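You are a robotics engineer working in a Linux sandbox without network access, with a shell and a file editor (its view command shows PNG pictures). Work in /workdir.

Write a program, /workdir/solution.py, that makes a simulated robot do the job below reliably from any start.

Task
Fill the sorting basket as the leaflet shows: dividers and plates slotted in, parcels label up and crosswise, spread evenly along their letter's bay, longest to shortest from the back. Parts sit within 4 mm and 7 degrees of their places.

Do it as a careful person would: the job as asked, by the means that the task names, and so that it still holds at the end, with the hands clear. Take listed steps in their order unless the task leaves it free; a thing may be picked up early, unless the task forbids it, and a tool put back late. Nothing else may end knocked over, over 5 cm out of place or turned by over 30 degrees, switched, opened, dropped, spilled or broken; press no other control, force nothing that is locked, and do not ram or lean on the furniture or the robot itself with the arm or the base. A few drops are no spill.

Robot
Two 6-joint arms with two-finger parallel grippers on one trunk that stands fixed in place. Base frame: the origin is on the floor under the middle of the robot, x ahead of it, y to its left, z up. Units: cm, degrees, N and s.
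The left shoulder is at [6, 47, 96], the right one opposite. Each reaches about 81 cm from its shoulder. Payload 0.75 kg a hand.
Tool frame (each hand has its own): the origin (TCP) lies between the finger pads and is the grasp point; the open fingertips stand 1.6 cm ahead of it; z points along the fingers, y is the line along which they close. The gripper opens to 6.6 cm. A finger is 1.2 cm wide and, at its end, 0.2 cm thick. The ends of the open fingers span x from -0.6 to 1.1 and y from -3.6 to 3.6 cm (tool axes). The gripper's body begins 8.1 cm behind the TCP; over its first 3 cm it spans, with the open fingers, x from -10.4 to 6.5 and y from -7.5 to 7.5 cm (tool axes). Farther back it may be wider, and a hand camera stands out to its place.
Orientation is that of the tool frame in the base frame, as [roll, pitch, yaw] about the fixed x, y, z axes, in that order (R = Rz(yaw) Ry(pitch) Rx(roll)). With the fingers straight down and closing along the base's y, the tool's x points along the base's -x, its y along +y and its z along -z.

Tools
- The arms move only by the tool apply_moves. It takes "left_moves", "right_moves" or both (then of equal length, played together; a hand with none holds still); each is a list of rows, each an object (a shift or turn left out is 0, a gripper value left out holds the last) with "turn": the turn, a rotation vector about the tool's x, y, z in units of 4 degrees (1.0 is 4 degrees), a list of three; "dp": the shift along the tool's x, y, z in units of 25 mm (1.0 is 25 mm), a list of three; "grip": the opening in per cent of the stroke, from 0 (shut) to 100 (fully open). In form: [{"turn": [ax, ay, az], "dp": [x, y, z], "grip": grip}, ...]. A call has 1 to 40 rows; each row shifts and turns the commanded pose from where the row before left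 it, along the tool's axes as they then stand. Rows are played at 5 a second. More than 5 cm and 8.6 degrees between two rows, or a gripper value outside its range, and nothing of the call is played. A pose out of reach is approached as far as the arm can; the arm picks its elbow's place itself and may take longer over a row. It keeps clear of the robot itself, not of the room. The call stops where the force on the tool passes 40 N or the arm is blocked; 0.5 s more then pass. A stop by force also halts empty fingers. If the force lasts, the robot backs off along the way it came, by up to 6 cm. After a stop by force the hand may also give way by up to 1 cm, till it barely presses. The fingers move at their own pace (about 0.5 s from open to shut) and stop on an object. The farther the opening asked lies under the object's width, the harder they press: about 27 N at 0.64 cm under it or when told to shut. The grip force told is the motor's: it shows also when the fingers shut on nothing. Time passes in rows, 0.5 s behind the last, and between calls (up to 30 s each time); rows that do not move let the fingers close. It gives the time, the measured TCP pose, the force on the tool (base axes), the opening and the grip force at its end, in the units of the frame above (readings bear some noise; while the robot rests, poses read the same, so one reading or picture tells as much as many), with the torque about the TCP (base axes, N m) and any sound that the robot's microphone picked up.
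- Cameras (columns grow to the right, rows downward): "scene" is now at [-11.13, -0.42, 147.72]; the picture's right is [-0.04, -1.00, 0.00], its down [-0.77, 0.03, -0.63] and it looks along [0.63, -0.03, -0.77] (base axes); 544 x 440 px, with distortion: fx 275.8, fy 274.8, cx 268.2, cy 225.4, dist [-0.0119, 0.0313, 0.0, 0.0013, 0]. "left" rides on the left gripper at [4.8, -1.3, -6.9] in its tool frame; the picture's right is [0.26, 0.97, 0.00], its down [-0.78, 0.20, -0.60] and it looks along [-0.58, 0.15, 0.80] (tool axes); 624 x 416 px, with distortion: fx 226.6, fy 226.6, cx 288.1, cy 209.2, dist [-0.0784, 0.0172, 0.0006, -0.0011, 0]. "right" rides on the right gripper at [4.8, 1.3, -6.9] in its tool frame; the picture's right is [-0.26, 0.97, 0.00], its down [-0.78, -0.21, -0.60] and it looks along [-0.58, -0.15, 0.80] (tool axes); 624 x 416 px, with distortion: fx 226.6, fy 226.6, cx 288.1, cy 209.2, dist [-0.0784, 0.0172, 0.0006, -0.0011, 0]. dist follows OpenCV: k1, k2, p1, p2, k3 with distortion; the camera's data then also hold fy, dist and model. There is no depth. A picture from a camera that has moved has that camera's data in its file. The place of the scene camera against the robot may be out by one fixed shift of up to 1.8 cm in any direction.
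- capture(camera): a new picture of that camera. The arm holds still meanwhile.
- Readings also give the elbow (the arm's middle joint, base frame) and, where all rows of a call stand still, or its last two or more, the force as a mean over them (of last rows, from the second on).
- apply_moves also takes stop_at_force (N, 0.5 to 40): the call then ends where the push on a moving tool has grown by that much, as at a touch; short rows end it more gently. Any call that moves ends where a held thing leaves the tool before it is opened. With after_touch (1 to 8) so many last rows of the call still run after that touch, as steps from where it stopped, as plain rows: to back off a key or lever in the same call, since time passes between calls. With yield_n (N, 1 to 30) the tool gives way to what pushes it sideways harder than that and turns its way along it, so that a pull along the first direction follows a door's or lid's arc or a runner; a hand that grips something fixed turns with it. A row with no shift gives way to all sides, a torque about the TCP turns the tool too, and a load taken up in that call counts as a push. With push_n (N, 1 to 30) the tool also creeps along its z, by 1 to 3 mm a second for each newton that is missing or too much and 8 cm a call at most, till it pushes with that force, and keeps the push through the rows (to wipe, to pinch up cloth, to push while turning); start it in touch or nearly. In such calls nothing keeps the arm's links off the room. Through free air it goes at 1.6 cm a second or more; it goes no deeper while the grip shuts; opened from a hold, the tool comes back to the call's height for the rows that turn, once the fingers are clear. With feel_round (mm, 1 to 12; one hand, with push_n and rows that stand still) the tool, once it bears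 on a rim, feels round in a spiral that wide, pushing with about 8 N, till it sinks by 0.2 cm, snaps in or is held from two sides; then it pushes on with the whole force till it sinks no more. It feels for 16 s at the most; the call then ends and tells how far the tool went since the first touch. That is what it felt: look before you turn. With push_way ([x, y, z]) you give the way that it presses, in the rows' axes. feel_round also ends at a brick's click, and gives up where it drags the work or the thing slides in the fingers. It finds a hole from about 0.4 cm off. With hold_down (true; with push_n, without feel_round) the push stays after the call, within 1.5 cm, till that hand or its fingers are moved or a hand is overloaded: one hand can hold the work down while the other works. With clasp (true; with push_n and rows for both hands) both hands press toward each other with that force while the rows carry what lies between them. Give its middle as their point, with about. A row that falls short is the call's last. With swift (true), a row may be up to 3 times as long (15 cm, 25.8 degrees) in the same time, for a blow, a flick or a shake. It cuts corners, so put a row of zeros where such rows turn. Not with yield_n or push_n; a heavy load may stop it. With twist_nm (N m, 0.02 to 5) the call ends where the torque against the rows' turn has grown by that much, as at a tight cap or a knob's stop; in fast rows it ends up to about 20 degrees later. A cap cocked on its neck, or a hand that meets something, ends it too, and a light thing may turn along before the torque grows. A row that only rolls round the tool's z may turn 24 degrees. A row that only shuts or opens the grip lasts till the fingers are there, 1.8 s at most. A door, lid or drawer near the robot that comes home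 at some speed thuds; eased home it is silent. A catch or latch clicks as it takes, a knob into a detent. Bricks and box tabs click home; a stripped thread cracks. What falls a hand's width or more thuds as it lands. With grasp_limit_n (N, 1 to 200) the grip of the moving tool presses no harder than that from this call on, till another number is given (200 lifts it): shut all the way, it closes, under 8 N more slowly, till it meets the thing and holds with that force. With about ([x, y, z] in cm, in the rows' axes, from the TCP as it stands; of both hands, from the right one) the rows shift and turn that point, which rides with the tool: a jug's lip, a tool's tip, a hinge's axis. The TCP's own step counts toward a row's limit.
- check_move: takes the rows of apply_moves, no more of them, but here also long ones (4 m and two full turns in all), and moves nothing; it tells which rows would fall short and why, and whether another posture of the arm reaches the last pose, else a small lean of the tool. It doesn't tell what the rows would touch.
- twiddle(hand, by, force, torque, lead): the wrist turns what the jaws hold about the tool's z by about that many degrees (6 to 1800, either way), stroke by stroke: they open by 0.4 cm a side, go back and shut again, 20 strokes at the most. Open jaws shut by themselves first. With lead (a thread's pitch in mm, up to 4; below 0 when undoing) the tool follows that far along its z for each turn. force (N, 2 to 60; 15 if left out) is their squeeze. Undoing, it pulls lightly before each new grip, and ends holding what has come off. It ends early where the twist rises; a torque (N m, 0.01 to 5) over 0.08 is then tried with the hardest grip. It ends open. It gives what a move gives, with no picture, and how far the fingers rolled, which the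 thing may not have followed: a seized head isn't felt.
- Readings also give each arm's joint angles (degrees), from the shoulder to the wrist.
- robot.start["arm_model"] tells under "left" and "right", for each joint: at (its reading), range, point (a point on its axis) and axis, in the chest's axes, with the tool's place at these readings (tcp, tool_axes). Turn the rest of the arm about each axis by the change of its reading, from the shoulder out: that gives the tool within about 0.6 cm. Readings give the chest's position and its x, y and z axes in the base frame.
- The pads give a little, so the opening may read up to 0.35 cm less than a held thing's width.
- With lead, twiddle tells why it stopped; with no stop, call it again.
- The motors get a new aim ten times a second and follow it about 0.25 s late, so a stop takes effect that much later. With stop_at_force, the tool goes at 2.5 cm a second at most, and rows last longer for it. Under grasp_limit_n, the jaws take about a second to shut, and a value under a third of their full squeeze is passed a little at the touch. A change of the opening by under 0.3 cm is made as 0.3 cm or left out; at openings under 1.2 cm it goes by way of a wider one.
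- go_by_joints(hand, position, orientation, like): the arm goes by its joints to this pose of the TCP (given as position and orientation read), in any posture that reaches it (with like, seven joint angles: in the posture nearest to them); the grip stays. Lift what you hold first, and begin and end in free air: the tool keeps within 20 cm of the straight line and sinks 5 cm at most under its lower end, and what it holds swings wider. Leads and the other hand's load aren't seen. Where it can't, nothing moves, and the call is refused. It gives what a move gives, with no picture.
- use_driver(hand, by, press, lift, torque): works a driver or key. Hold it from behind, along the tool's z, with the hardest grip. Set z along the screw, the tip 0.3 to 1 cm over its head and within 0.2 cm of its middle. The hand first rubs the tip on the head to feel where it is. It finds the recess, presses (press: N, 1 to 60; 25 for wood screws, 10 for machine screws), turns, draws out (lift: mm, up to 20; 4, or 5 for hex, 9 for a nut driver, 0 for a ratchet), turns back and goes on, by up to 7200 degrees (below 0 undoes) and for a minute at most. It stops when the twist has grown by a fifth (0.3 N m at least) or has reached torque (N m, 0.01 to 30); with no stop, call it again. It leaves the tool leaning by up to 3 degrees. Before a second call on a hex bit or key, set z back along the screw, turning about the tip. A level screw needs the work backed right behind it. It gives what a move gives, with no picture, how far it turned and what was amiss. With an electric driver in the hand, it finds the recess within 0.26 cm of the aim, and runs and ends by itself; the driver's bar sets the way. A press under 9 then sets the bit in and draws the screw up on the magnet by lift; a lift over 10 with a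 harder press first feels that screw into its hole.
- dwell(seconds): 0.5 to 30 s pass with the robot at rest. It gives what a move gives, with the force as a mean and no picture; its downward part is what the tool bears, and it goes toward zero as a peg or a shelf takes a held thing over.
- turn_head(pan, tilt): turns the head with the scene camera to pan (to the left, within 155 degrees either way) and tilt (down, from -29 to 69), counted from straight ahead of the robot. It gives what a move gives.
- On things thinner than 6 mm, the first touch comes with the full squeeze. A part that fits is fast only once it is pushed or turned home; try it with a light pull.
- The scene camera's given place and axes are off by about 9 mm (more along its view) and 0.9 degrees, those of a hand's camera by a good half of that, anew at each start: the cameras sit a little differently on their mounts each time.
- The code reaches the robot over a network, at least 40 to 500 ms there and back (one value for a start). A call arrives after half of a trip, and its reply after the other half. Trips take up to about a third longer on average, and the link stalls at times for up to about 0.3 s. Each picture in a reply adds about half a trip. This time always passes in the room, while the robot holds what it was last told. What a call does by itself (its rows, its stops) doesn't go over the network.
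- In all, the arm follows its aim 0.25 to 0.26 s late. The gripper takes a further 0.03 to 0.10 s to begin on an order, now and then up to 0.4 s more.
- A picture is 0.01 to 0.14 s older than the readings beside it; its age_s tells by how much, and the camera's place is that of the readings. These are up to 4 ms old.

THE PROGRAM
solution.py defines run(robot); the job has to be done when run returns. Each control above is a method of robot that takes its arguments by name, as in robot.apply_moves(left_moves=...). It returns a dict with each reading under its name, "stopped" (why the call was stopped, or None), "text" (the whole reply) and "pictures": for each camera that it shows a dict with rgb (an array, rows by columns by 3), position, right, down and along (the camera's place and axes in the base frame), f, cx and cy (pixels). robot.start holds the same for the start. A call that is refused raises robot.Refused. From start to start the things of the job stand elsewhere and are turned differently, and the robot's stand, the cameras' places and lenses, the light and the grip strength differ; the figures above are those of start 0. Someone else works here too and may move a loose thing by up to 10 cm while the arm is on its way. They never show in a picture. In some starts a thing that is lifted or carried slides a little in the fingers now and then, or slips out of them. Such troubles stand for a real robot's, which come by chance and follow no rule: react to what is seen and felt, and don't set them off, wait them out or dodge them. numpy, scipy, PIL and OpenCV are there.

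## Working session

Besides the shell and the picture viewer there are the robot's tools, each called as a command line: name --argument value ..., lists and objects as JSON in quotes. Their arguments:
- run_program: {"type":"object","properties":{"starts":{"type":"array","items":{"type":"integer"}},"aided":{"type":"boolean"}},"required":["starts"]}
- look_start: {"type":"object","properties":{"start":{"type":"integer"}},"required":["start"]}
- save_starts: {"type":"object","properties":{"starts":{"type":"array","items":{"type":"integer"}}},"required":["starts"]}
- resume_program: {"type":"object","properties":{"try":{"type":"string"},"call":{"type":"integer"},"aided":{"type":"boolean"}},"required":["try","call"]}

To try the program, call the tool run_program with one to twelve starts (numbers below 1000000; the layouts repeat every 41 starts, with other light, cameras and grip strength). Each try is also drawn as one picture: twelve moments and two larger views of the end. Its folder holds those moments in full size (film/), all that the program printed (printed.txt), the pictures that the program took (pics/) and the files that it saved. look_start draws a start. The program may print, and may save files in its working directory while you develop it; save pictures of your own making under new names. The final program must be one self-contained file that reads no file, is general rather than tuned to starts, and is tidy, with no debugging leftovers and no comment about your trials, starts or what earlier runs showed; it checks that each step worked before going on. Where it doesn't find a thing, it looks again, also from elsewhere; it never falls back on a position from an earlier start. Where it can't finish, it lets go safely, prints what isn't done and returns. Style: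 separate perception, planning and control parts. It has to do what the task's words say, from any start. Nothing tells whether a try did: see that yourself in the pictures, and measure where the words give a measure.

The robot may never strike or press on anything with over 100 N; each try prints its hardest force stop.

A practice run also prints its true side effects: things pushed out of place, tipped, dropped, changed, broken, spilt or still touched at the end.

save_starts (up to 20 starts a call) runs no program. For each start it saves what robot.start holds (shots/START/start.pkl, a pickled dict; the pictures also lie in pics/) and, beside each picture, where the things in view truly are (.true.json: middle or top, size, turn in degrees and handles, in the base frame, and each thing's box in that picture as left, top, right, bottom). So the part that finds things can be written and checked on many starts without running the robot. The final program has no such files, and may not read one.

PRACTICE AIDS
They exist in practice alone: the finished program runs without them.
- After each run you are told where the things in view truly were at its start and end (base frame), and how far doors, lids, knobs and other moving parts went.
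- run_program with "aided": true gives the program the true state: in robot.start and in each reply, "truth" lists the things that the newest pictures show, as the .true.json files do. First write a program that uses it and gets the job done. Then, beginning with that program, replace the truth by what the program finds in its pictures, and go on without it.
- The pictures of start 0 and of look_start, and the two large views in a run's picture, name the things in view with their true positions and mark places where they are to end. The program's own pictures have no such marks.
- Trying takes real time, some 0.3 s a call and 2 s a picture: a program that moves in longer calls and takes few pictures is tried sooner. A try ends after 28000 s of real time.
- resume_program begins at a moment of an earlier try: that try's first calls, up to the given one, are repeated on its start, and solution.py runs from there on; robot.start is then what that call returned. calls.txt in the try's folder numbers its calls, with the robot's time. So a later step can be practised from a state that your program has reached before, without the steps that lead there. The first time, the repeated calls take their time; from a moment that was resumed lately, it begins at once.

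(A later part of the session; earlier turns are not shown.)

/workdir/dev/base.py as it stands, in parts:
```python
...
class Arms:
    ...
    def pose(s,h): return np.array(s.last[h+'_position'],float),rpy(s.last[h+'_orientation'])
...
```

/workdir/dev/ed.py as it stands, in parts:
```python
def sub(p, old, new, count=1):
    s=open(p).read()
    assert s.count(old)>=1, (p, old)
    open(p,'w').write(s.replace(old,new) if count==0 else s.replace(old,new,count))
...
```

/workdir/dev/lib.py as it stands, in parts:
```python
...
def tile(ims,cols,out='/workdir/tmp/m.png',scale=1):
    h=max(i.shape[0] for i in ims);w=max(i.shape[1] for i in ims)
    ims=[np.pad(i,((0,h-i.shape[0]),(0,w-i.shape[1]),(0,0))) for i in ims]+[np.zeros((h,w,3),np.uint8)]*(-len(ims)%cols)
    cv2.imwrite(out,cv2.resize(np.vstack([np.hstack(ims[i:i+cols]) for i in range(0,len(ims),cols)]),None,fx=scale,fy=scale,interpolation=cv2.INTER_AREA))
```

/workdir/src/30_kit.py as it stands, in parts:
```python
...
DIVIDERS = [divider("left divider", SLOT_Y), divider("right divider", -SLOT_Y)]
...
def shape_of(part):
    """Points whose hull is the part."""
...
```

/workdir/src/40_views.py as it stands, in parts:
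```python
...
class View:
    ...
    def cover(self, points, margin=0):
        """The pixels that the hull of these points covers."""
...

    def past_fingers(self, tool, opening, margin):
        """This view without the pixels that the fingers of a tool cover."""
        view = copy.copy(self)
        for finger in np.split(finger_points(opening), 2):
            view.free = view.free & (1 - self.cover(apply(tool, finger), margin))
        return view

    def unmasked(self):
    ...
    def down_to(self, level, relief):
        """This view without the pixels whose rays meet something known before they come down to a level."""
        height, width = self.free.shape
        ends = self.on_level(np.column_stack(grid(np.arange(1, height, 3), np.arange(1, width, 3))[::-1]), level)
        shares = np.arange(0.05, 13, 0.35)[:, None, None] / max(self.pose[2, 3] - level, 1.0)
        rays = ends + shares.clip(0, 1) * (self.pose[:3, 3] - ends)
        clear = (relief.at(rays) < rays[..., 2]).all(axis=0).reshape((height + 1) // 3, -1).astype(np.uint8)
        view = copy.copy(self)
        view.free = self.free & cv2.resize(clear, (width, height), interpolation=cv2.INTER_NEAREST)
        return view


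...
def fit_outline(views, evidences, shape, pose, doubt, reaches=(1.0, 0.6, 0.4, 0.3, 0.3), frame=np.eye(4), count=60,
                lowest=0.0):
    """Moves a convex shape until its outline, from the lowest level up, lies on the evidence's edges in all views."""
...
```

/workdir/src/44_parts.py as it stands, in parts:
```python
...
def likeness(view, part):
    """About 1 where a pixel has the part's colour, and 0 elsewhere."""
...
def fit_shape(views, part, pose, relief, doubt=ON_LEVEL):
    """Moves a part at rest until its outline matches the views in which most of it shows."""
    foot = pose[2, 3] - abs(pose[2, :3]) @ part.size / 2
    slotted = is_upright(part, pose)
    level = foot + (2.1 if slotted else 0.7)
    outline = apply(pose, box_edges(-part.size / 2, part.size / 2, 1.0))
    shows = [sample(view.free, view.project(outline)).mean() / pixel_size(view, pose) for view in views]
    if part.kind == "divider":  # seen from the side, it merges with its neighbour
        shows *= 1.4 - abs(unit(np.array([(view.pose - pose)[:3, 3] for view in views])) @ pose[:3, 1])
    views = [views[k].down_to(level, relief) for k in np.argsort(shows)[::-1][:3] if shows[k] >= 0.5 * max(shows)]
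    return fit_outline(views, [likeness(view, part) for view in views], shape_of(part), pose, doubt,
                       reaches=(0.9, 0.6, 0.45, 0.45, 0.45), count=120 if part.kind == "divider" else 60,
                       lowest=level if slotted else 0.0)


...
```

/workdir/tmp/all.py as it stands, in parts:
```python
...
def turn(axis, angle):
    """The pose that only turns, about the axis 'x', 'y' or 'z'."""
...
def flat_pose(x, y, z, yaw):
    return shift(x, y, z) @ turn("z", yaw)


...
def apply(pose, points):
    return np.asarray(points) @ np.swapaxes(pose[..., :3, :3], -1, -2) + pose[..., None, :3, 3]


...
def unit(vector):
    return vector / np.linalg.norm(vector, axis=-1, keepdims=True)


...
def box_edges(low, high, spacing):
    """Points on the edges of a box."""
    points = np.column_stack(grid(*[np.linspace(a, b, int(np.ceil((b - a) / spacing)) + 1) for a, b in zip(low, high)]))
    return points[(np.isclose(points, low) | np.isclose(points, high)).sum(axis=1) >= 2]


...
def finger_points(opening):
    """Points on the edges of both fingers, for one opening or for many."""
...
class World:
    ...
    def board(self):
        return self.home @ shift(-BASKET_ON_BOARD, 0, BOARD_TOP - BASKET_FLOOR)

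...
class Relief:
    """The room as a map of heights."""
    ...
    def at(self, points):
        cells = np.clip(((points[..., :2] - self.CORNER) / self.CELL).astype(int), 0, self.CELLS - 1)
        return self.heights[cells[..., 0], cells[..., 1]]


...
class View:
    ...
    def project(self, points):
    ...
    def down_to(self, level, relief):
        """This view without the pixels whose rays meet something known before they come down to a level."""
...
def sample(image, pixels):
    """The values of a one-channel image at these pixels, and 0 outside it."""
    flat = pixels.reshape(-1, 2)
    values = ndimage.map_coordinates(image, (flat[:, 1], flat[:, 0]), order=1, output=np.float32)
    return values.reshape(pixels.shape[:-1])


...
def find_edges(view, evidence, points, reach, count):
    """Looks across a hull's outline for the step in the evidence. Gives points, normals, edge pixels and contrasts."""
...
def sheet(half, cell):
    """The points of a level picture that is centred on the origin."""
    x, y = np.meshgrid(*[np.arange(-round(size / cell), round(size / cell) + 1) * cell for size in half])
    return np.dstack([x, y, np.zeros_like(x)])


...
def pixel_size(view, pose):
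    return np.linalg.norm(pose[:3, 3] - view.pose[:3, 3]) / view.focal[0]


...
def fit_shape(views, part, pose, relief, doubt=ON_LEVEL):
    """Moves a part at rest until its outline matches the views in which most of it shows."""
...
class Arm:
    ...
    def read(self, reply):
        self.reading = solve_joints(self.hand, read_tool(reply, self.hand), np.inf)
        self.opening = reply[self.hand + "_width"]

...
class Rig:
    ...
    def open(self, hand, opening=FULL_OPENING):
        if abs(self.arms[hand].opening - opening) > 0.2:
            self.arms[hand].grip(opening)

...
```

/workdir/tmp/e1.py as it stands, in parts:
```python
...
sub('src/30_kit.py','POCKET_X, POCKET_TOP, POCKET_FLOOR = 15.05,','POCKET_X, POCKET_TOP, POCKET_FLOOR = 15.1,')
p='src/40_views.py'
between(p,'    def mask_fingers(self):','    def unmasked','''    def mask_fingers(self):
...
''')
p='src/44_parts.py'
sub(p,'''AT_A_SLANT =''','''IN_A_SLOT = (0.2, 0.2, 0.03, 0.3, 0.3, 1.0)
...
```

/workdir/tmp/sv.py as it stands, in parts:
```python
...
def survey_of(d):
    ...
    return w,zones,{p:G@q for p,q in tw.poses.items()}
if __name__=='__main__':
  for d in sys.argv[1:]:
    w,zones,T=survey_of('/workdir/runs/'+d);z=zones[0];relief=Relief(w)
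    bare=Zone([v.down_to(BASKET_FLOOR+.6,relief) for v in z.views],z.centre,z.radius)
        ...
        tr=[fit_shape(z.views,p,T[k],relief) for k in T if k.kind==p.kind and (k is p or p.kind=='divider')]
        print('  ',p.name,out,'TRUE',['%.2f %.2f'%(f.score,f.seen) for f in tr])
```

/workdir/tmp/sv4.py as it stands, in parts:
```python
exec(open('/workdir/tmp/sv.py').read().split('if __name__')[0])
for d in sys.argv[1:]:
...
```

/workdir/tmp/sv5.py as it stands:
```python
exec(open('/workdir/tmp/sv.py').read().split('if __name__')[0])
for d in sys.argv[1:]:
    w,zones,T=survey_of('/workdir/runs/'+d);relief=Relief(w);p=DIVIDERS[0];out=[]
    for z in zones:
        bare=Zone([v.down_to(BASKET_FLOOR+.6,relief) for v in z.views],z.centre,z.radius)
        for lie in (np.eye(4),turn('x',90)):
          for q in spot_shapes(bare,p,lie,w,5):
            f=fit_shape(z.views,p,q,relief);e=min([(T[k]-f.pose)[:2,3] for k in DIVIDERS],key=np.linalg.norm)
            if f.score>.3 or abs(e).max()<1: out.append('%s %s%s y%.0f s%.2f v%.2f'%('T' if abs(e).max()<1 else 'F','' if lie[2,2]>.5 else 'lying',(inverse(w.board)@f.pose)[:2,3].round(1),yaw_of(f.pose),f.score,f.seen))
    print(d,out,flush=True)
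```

```bash
cd /workdir && python3 - <<'E'
exec(open('dev/ed.py').read())
p='src/44_parts.py'
sub(p,"""    if part.kind == "divider":  # seen from the side, it merges with its neighbour
        shows *= 1.4 - abs(unit(np.array([(view.pose - pose)[:3, 3] for view in views])) @ pose[:3, 1])
""","")
sub(p,"""    return fit_outline(views, [likeness(view, part) for view in views], shape_of(part), pose, doubt,
                       reaches=(0.9, 0.6, 0.45, 0.45, 0.45), count=120 if part.kind == "divider" else 60,
                       lowest=level if slotted else 0.0)
""","""    evidences = [likeness(view, part) for view in views]
    if part.kind == "divider":  # its outline tells nothing where it merges with its neighbour or with the wall
        views = [view.without(cv2.erode(each, np.ones((11, 11))) > 0.5) for view, each in zip(views, evidences)]
    return fit_outline(views, evidences, shape_of(part), pose, doubt, reaches=(0.9, 0.6, 0.45, 0.45, 0.45),
                       count=120 if part.kind == "divider" else 60, lowest=level if slotted else 0.0)
""")
p='src/40_views.py'
sub(p,'''    def past_fingers(self, tool, opening, margin):
        """This view without the pixels that the fingers of a tool cover."""
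        view = copy.copy(self)
        for finger in np.split(finger_points(opening), 2):
            view.free = view.free & (1 - self.cover(apply(tool, finger), margin))
        return view
''','''    def without(self, pixels):
        view = copy.copy(self)
        view.free = self.free * (pixels == 0)
        return view

    def past_fingers(self, tool, opening, margin):
        """This view without the pixels that the fingers of a tool cover."""
        fingers = np.split(apply(tool, finger_points(opening)), 2)
        return self.without(sum(self.cover(finger, margin) for finger in fingers))
''')
sub(p,'''        clear = (relief.at(rays) < rays[..., 2]).all(axis=0).reshape((height + 1) // 3, -1).astype(np.uint8)
        view = copy.copy(self)
        view.free = self.free & cv2.resize(clear, (width, height), interpolation=cv2.INTER_NEAREST)
        return view
''','''        hidden = (relief.at(rays) >= rays[..., 2]).any(axis=0).reshape((height + 1) // 3, -1).astype(np.uint8)
        return self.without(cv2.resize(hidden, (width, height), interpolation=cv2.INTER_NEAREST))
''')
E
(python3 tmp/sv5.py 016_start{0,7,12,20} 018_start{2,26} > tmp/a.txt 2>&1 & python3 tmp/sv5.py 019_start{0,10,15,22} 017_start{4,0} 018_start10 > tmp/b.txt 2>&1; wait); cat tmp/a.txt tmp/b.txt
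```

```text
016_start0 ['T [  0.  -35.9] y-1 s0.77 v0.72', 'T [ -0.1 -41.2] y179 s0.71 v0.79', 'F lying[ -0.4 -39. ] y-0 s0.34 v0.91']
016_start7 ['T [ -0.1 -35.9] y0 s0.77 v0.53', 'T [ -0.2 -41.2] y0 s0.83 v0.53', 'F lying[ -0.5 -39.1] y-0 s0.35 v0.52']
016_start12 ['T [ -0.2 -36. ] y-0 s0.68 v0.79', 'T [  0.  -41.2] y0 s0.86 v0.69', 'F lying[ -0.5 -39.1] y0 s0.34 v0.59']
016_start20 ['T [ -0.1 -36. ] y179 s0.68 v0.87', 'F [  0.3 -41.3] y179 s0.85 v0.59', 'F lying[ -0.  -39.1] y180 s0.32 v0.63']
018_start2 ['F [ 17.4 -15.6] y90 s0.72 v0.45', 'T [ -0.2 -41.2] y0 s0.69 v0.75', 'T [ -0.3 -36.1] y-0 s0.71 v0.63', 'F [17.4 -9.4] y90 s0.67 v0.38', 'F [ 17.4 -12.3] y90 s0.71 v0.40', 'F lying[ -0.2 -39.5] y0 s0.32 v0.62']
018_start26 ['T [  0.2 -35.9] y0 s0.79 v0.54', 'T [ -0.1 -41.2] y0 s0.85 v0.54', 'F lying[ -0.5 -39. ] y-0 s0.32 v0.56', 'F [20.9 35.3] y87 s0.39 v0.15', 'F [21.  22.8] y91 s0.34 v0.07']
019_start0 ['T [  0.  -35.9] y179 s0.79 v0.70', 'T [ -0.  -41.2] y179 s0.67 v0.75', 'F lying[ -0.  -38.8] y178 s0.35 v0.74']
019_start10 ['T [ -0.3 -36. ] y1 s0.52 v0.47', 'T [ -0.3 -41.4] y1 s0.69 v0.86']
019_start15 ['T [  0.3 -41.3] y0 s0.85 v0.68', 'T [  0.  -35.9] y0 s0.54 v0.83', 'F lying[ -0.3 -38.8] y0 s0.48 v0.72']
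019_start22 ['T [ -0.2 -36.1] y-0 s0.65 v0.71', 'T [ -0.3 -41.2] y180 s0.80 v0.75', 'F lying[  0.4 -39.6] y-0 s0.44 v0.61']
017_start4 ['T [  0.6 -36.3] y1 s0.67 v0.58', 'T [ -0.2 -41.5] y1 s0.89 v0.70', 'F lying[ -0.5 -43.1] y1 s0.33 v0.42']
017_start0 ['T [ -0.2 -36. ] y179 s0.70 v0.67', 'T [ -0.1 -41.2] y179 s0.64 v0.66']
018_start10 ['T [ -0.2 -36. ] y1 s0.60 v0.51', 'T [  0.1 -41.4] y1 s0.67 v0.85', 'F lying[ -0.5 -39.4] y3 s0.31 v0.56']
```

```bash
cd /workdir && cat > tmp/sv6.py <<'E'
exec(open('/workdir/tmp/sv.py').read().split('if __name__')[0])
ims=[];p=DIVIDERS[0]
for d,q in (('019_start10',flat_pose(-.3,-36,3.9,0)),('019_start15',flat_pose(0,-35.9,3.9,0)),('018_start2',flat_pose(17.4,-15.6,3.9,90))):
    w,zones,T=survey_of('/workdir/runs/'+d);relief=Relief(w);z=zones[0];q=w.board@q
    outline = apply(q, box_edges(-p.size / 2, p.size / 2, 1.0))
    shows = [sample(v.free, v.project(outline)).mean() / pixel_size(v, q) for v in z.views]
    for k in np.argsort(shows)[::-1][:3]:
        v=z.views[k].down_to(77.9,relief);L=likeness(v,p);im=(v.rgb[...,::-1]*(.5+.5*v.free[...,None])).astype(np.uint8).copy();im[...,2]=(L*255)
        f=fit_shape([z.views[k]],p,q,relief);e=find_edges(v,L,apply(f.pose,shape_of(p)),.45,120)
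        for h,n,px,c in zip(*e):
            if h[2]>77.9: cv2.circle(im,tuple(np.round(v.project(h[None])[0]).astype(int)),1,(0,255,0) if c>0 and np.linalg.norm(px-v.project(h[None])[0])<2 else (255,0,0),-1)
        cv2.putText(im,'%.2f %.2f'%(f.score,f.seen),(5,15),0,.6,(0,255,255),2);ims.append(im)
tile(ims,3)
E
python3 tmp/sv6.py
```

```text
(no output)
```

View /workdir/tmp/m.png

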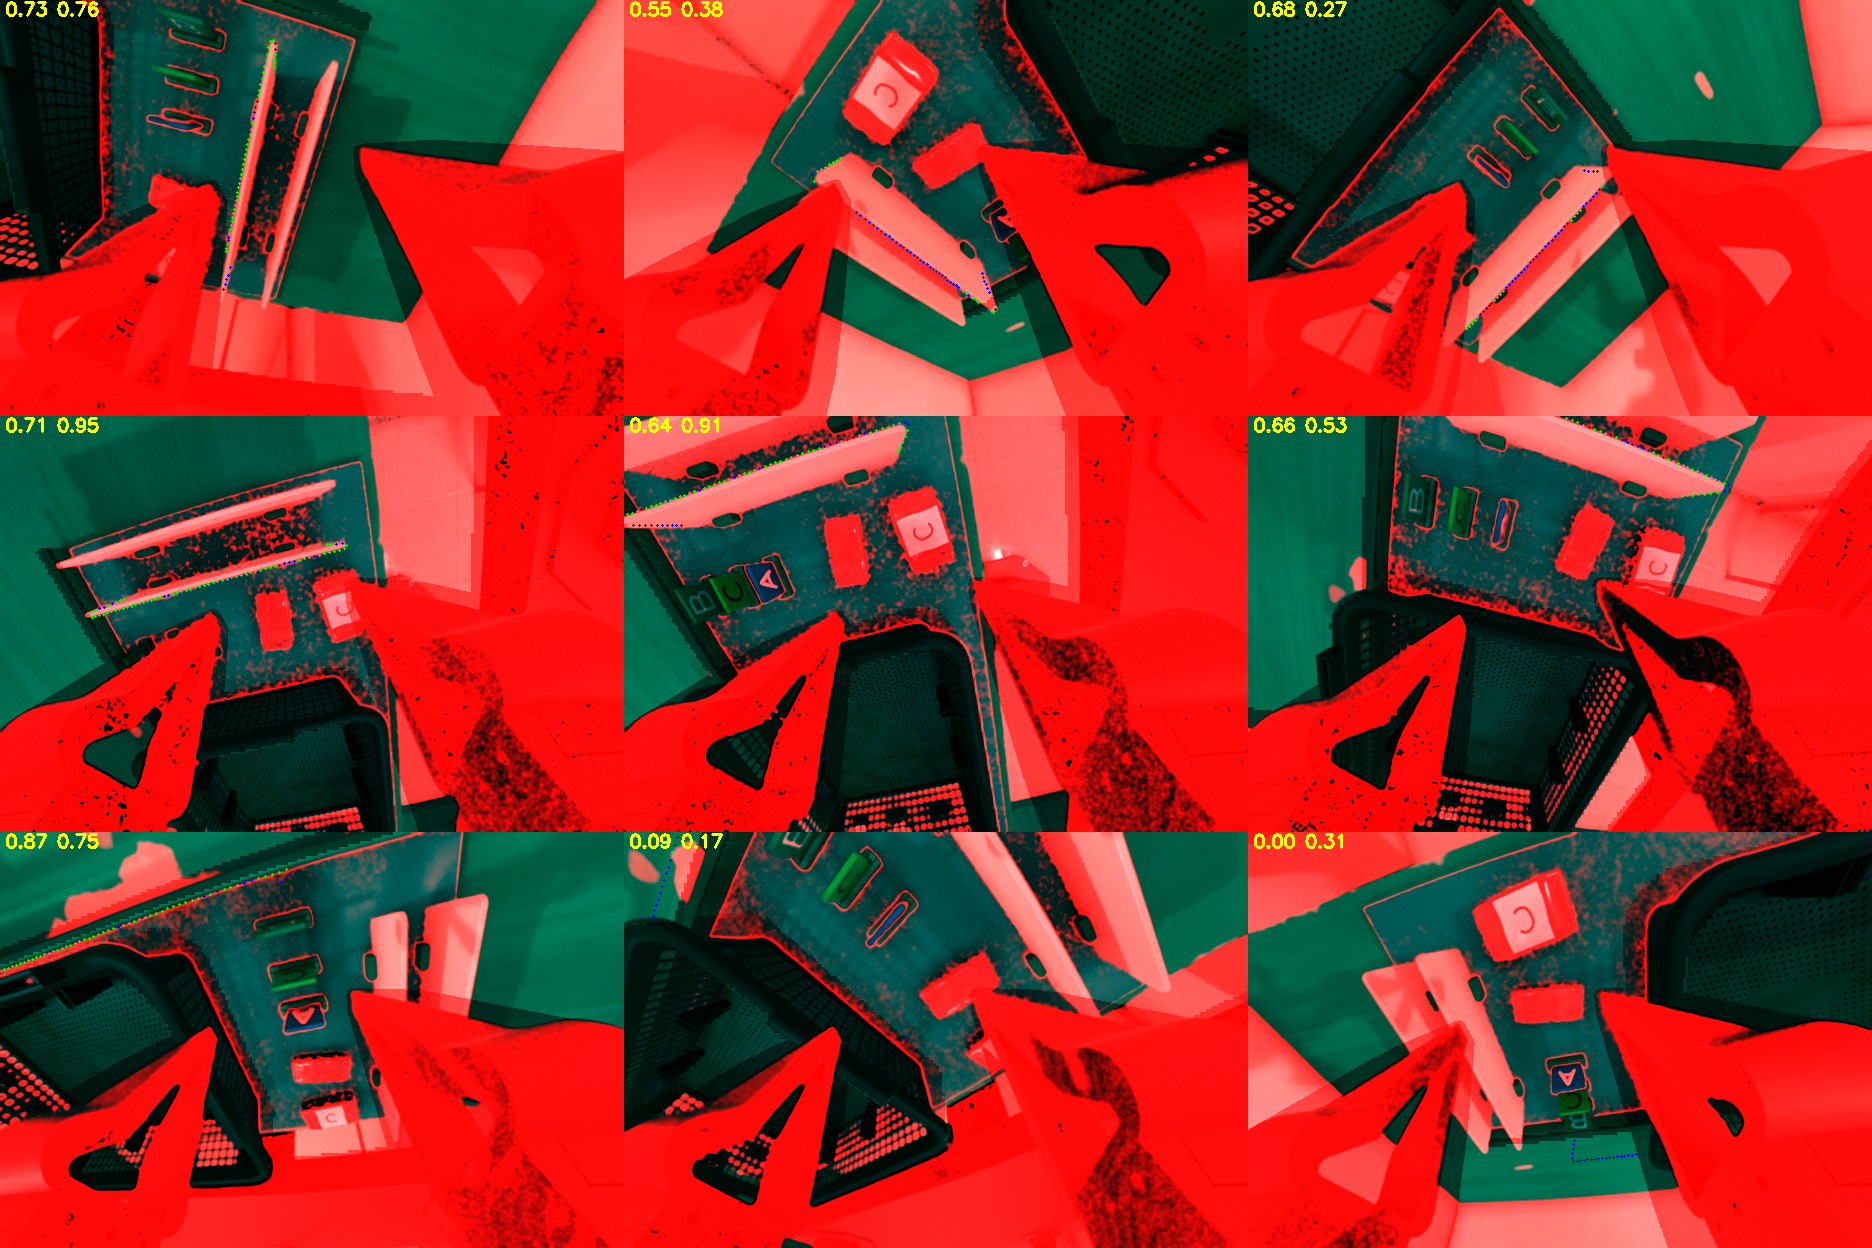

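```bash
cd /workdir && cat > tmp/sv7.py <<'E'
exec(open('/workdir/tmp/sv.py').read().split('if __name__')[0])
ims=[];p=DIVIDERS[0]
for d in ('019_start15','019_start22','018_start26','016_start12'):
    w,zones,T=survey_of('/workdir/runs/'+d);z=zones[0];q=T[p]
    if q[0,0]<0: q=q@turn('z',180)
    V=sorted(z.views,key=lambda v:-abs(unit((v.pose-q)[:3,3])@q[:3,1]))[:2]
    for v in V:
        S=sheet([16,5],.03);side=np.sign((v.pose-q)[:3,3]@q[:3,1]);P=apply(q,np.dstack([S[...,0],0*S[...,0]+.2*side,-S[...,1]]));px=v.project(P).astype(np.float32)
        im=cv2.remap(v.rgb[...,::-1].copy(),px[...,0],px[...,1],cv2.INTER_CUBIC);im=(255*(im/255.)**.6).astype(np.uint8)
        c=np.array([(-13.6,-3.9),(13.6,-3.9),(12.1,3.9),(-12.1,3.9)])/.03+np.array(S.shape[1::-1])//2
        cv2.polylines(im,[c.round().astype(np.int32)],True,(0,0,255),1);ims.append(im)
tile(ims,2,scale=.85)
E
python3 tmp/sv7.py
```

```text
(no output)
```

View /workdir/tmp/m.png

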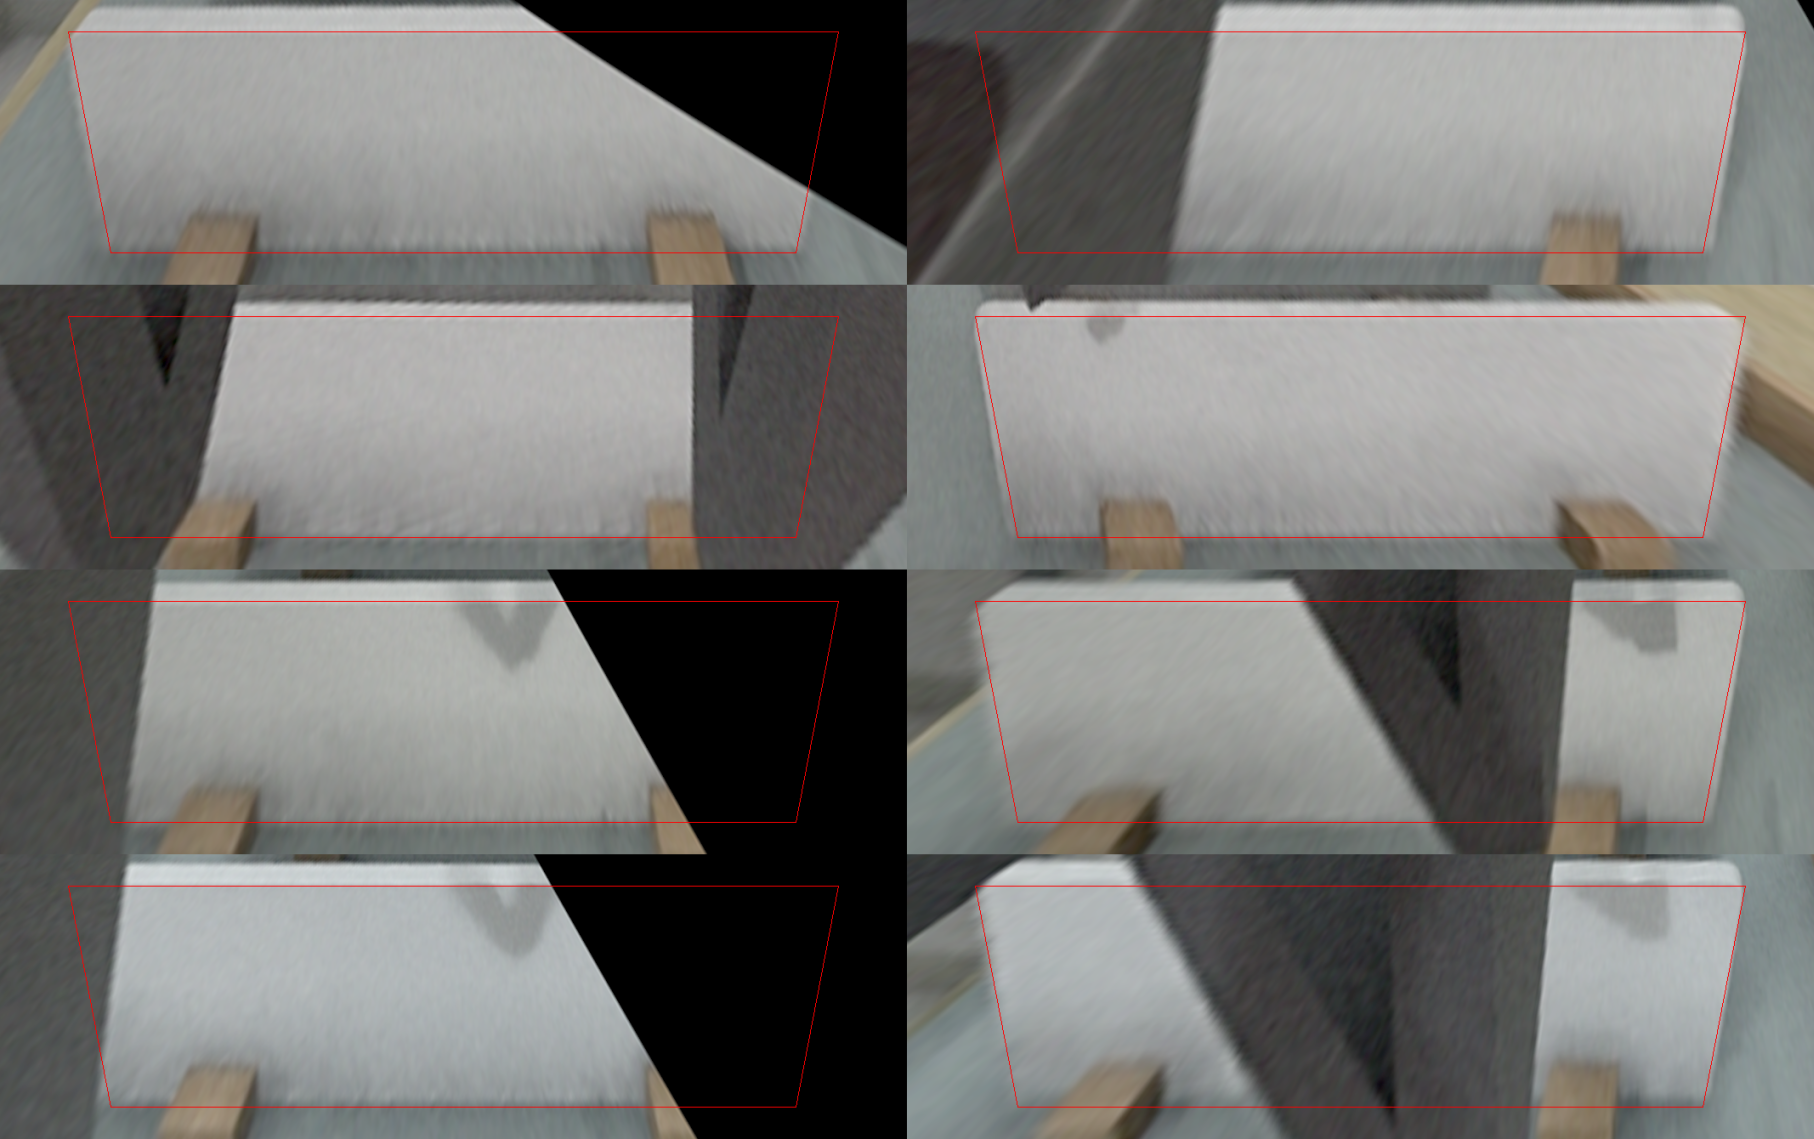

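```bash
cd /workdir && wc -l src/*.py
```

```text
   134 src/10_geometry.py
   148 src/20_robot.py
   135 src/30_kit.py
   110 src/35_world.py
   184 src/40_views.py
   247 src/42_basket.py
   304 src/44_parts.py
    75 src/50_routes.py
   390 src/52_grips.py
    86 src/54_basket_plans.py
   174 src/60_arm.py
    96 src/62_rig.py
   224 src/63_eyes.py
   260 src/64_handling.py
   161 src/70_job.py
  2728 total
```

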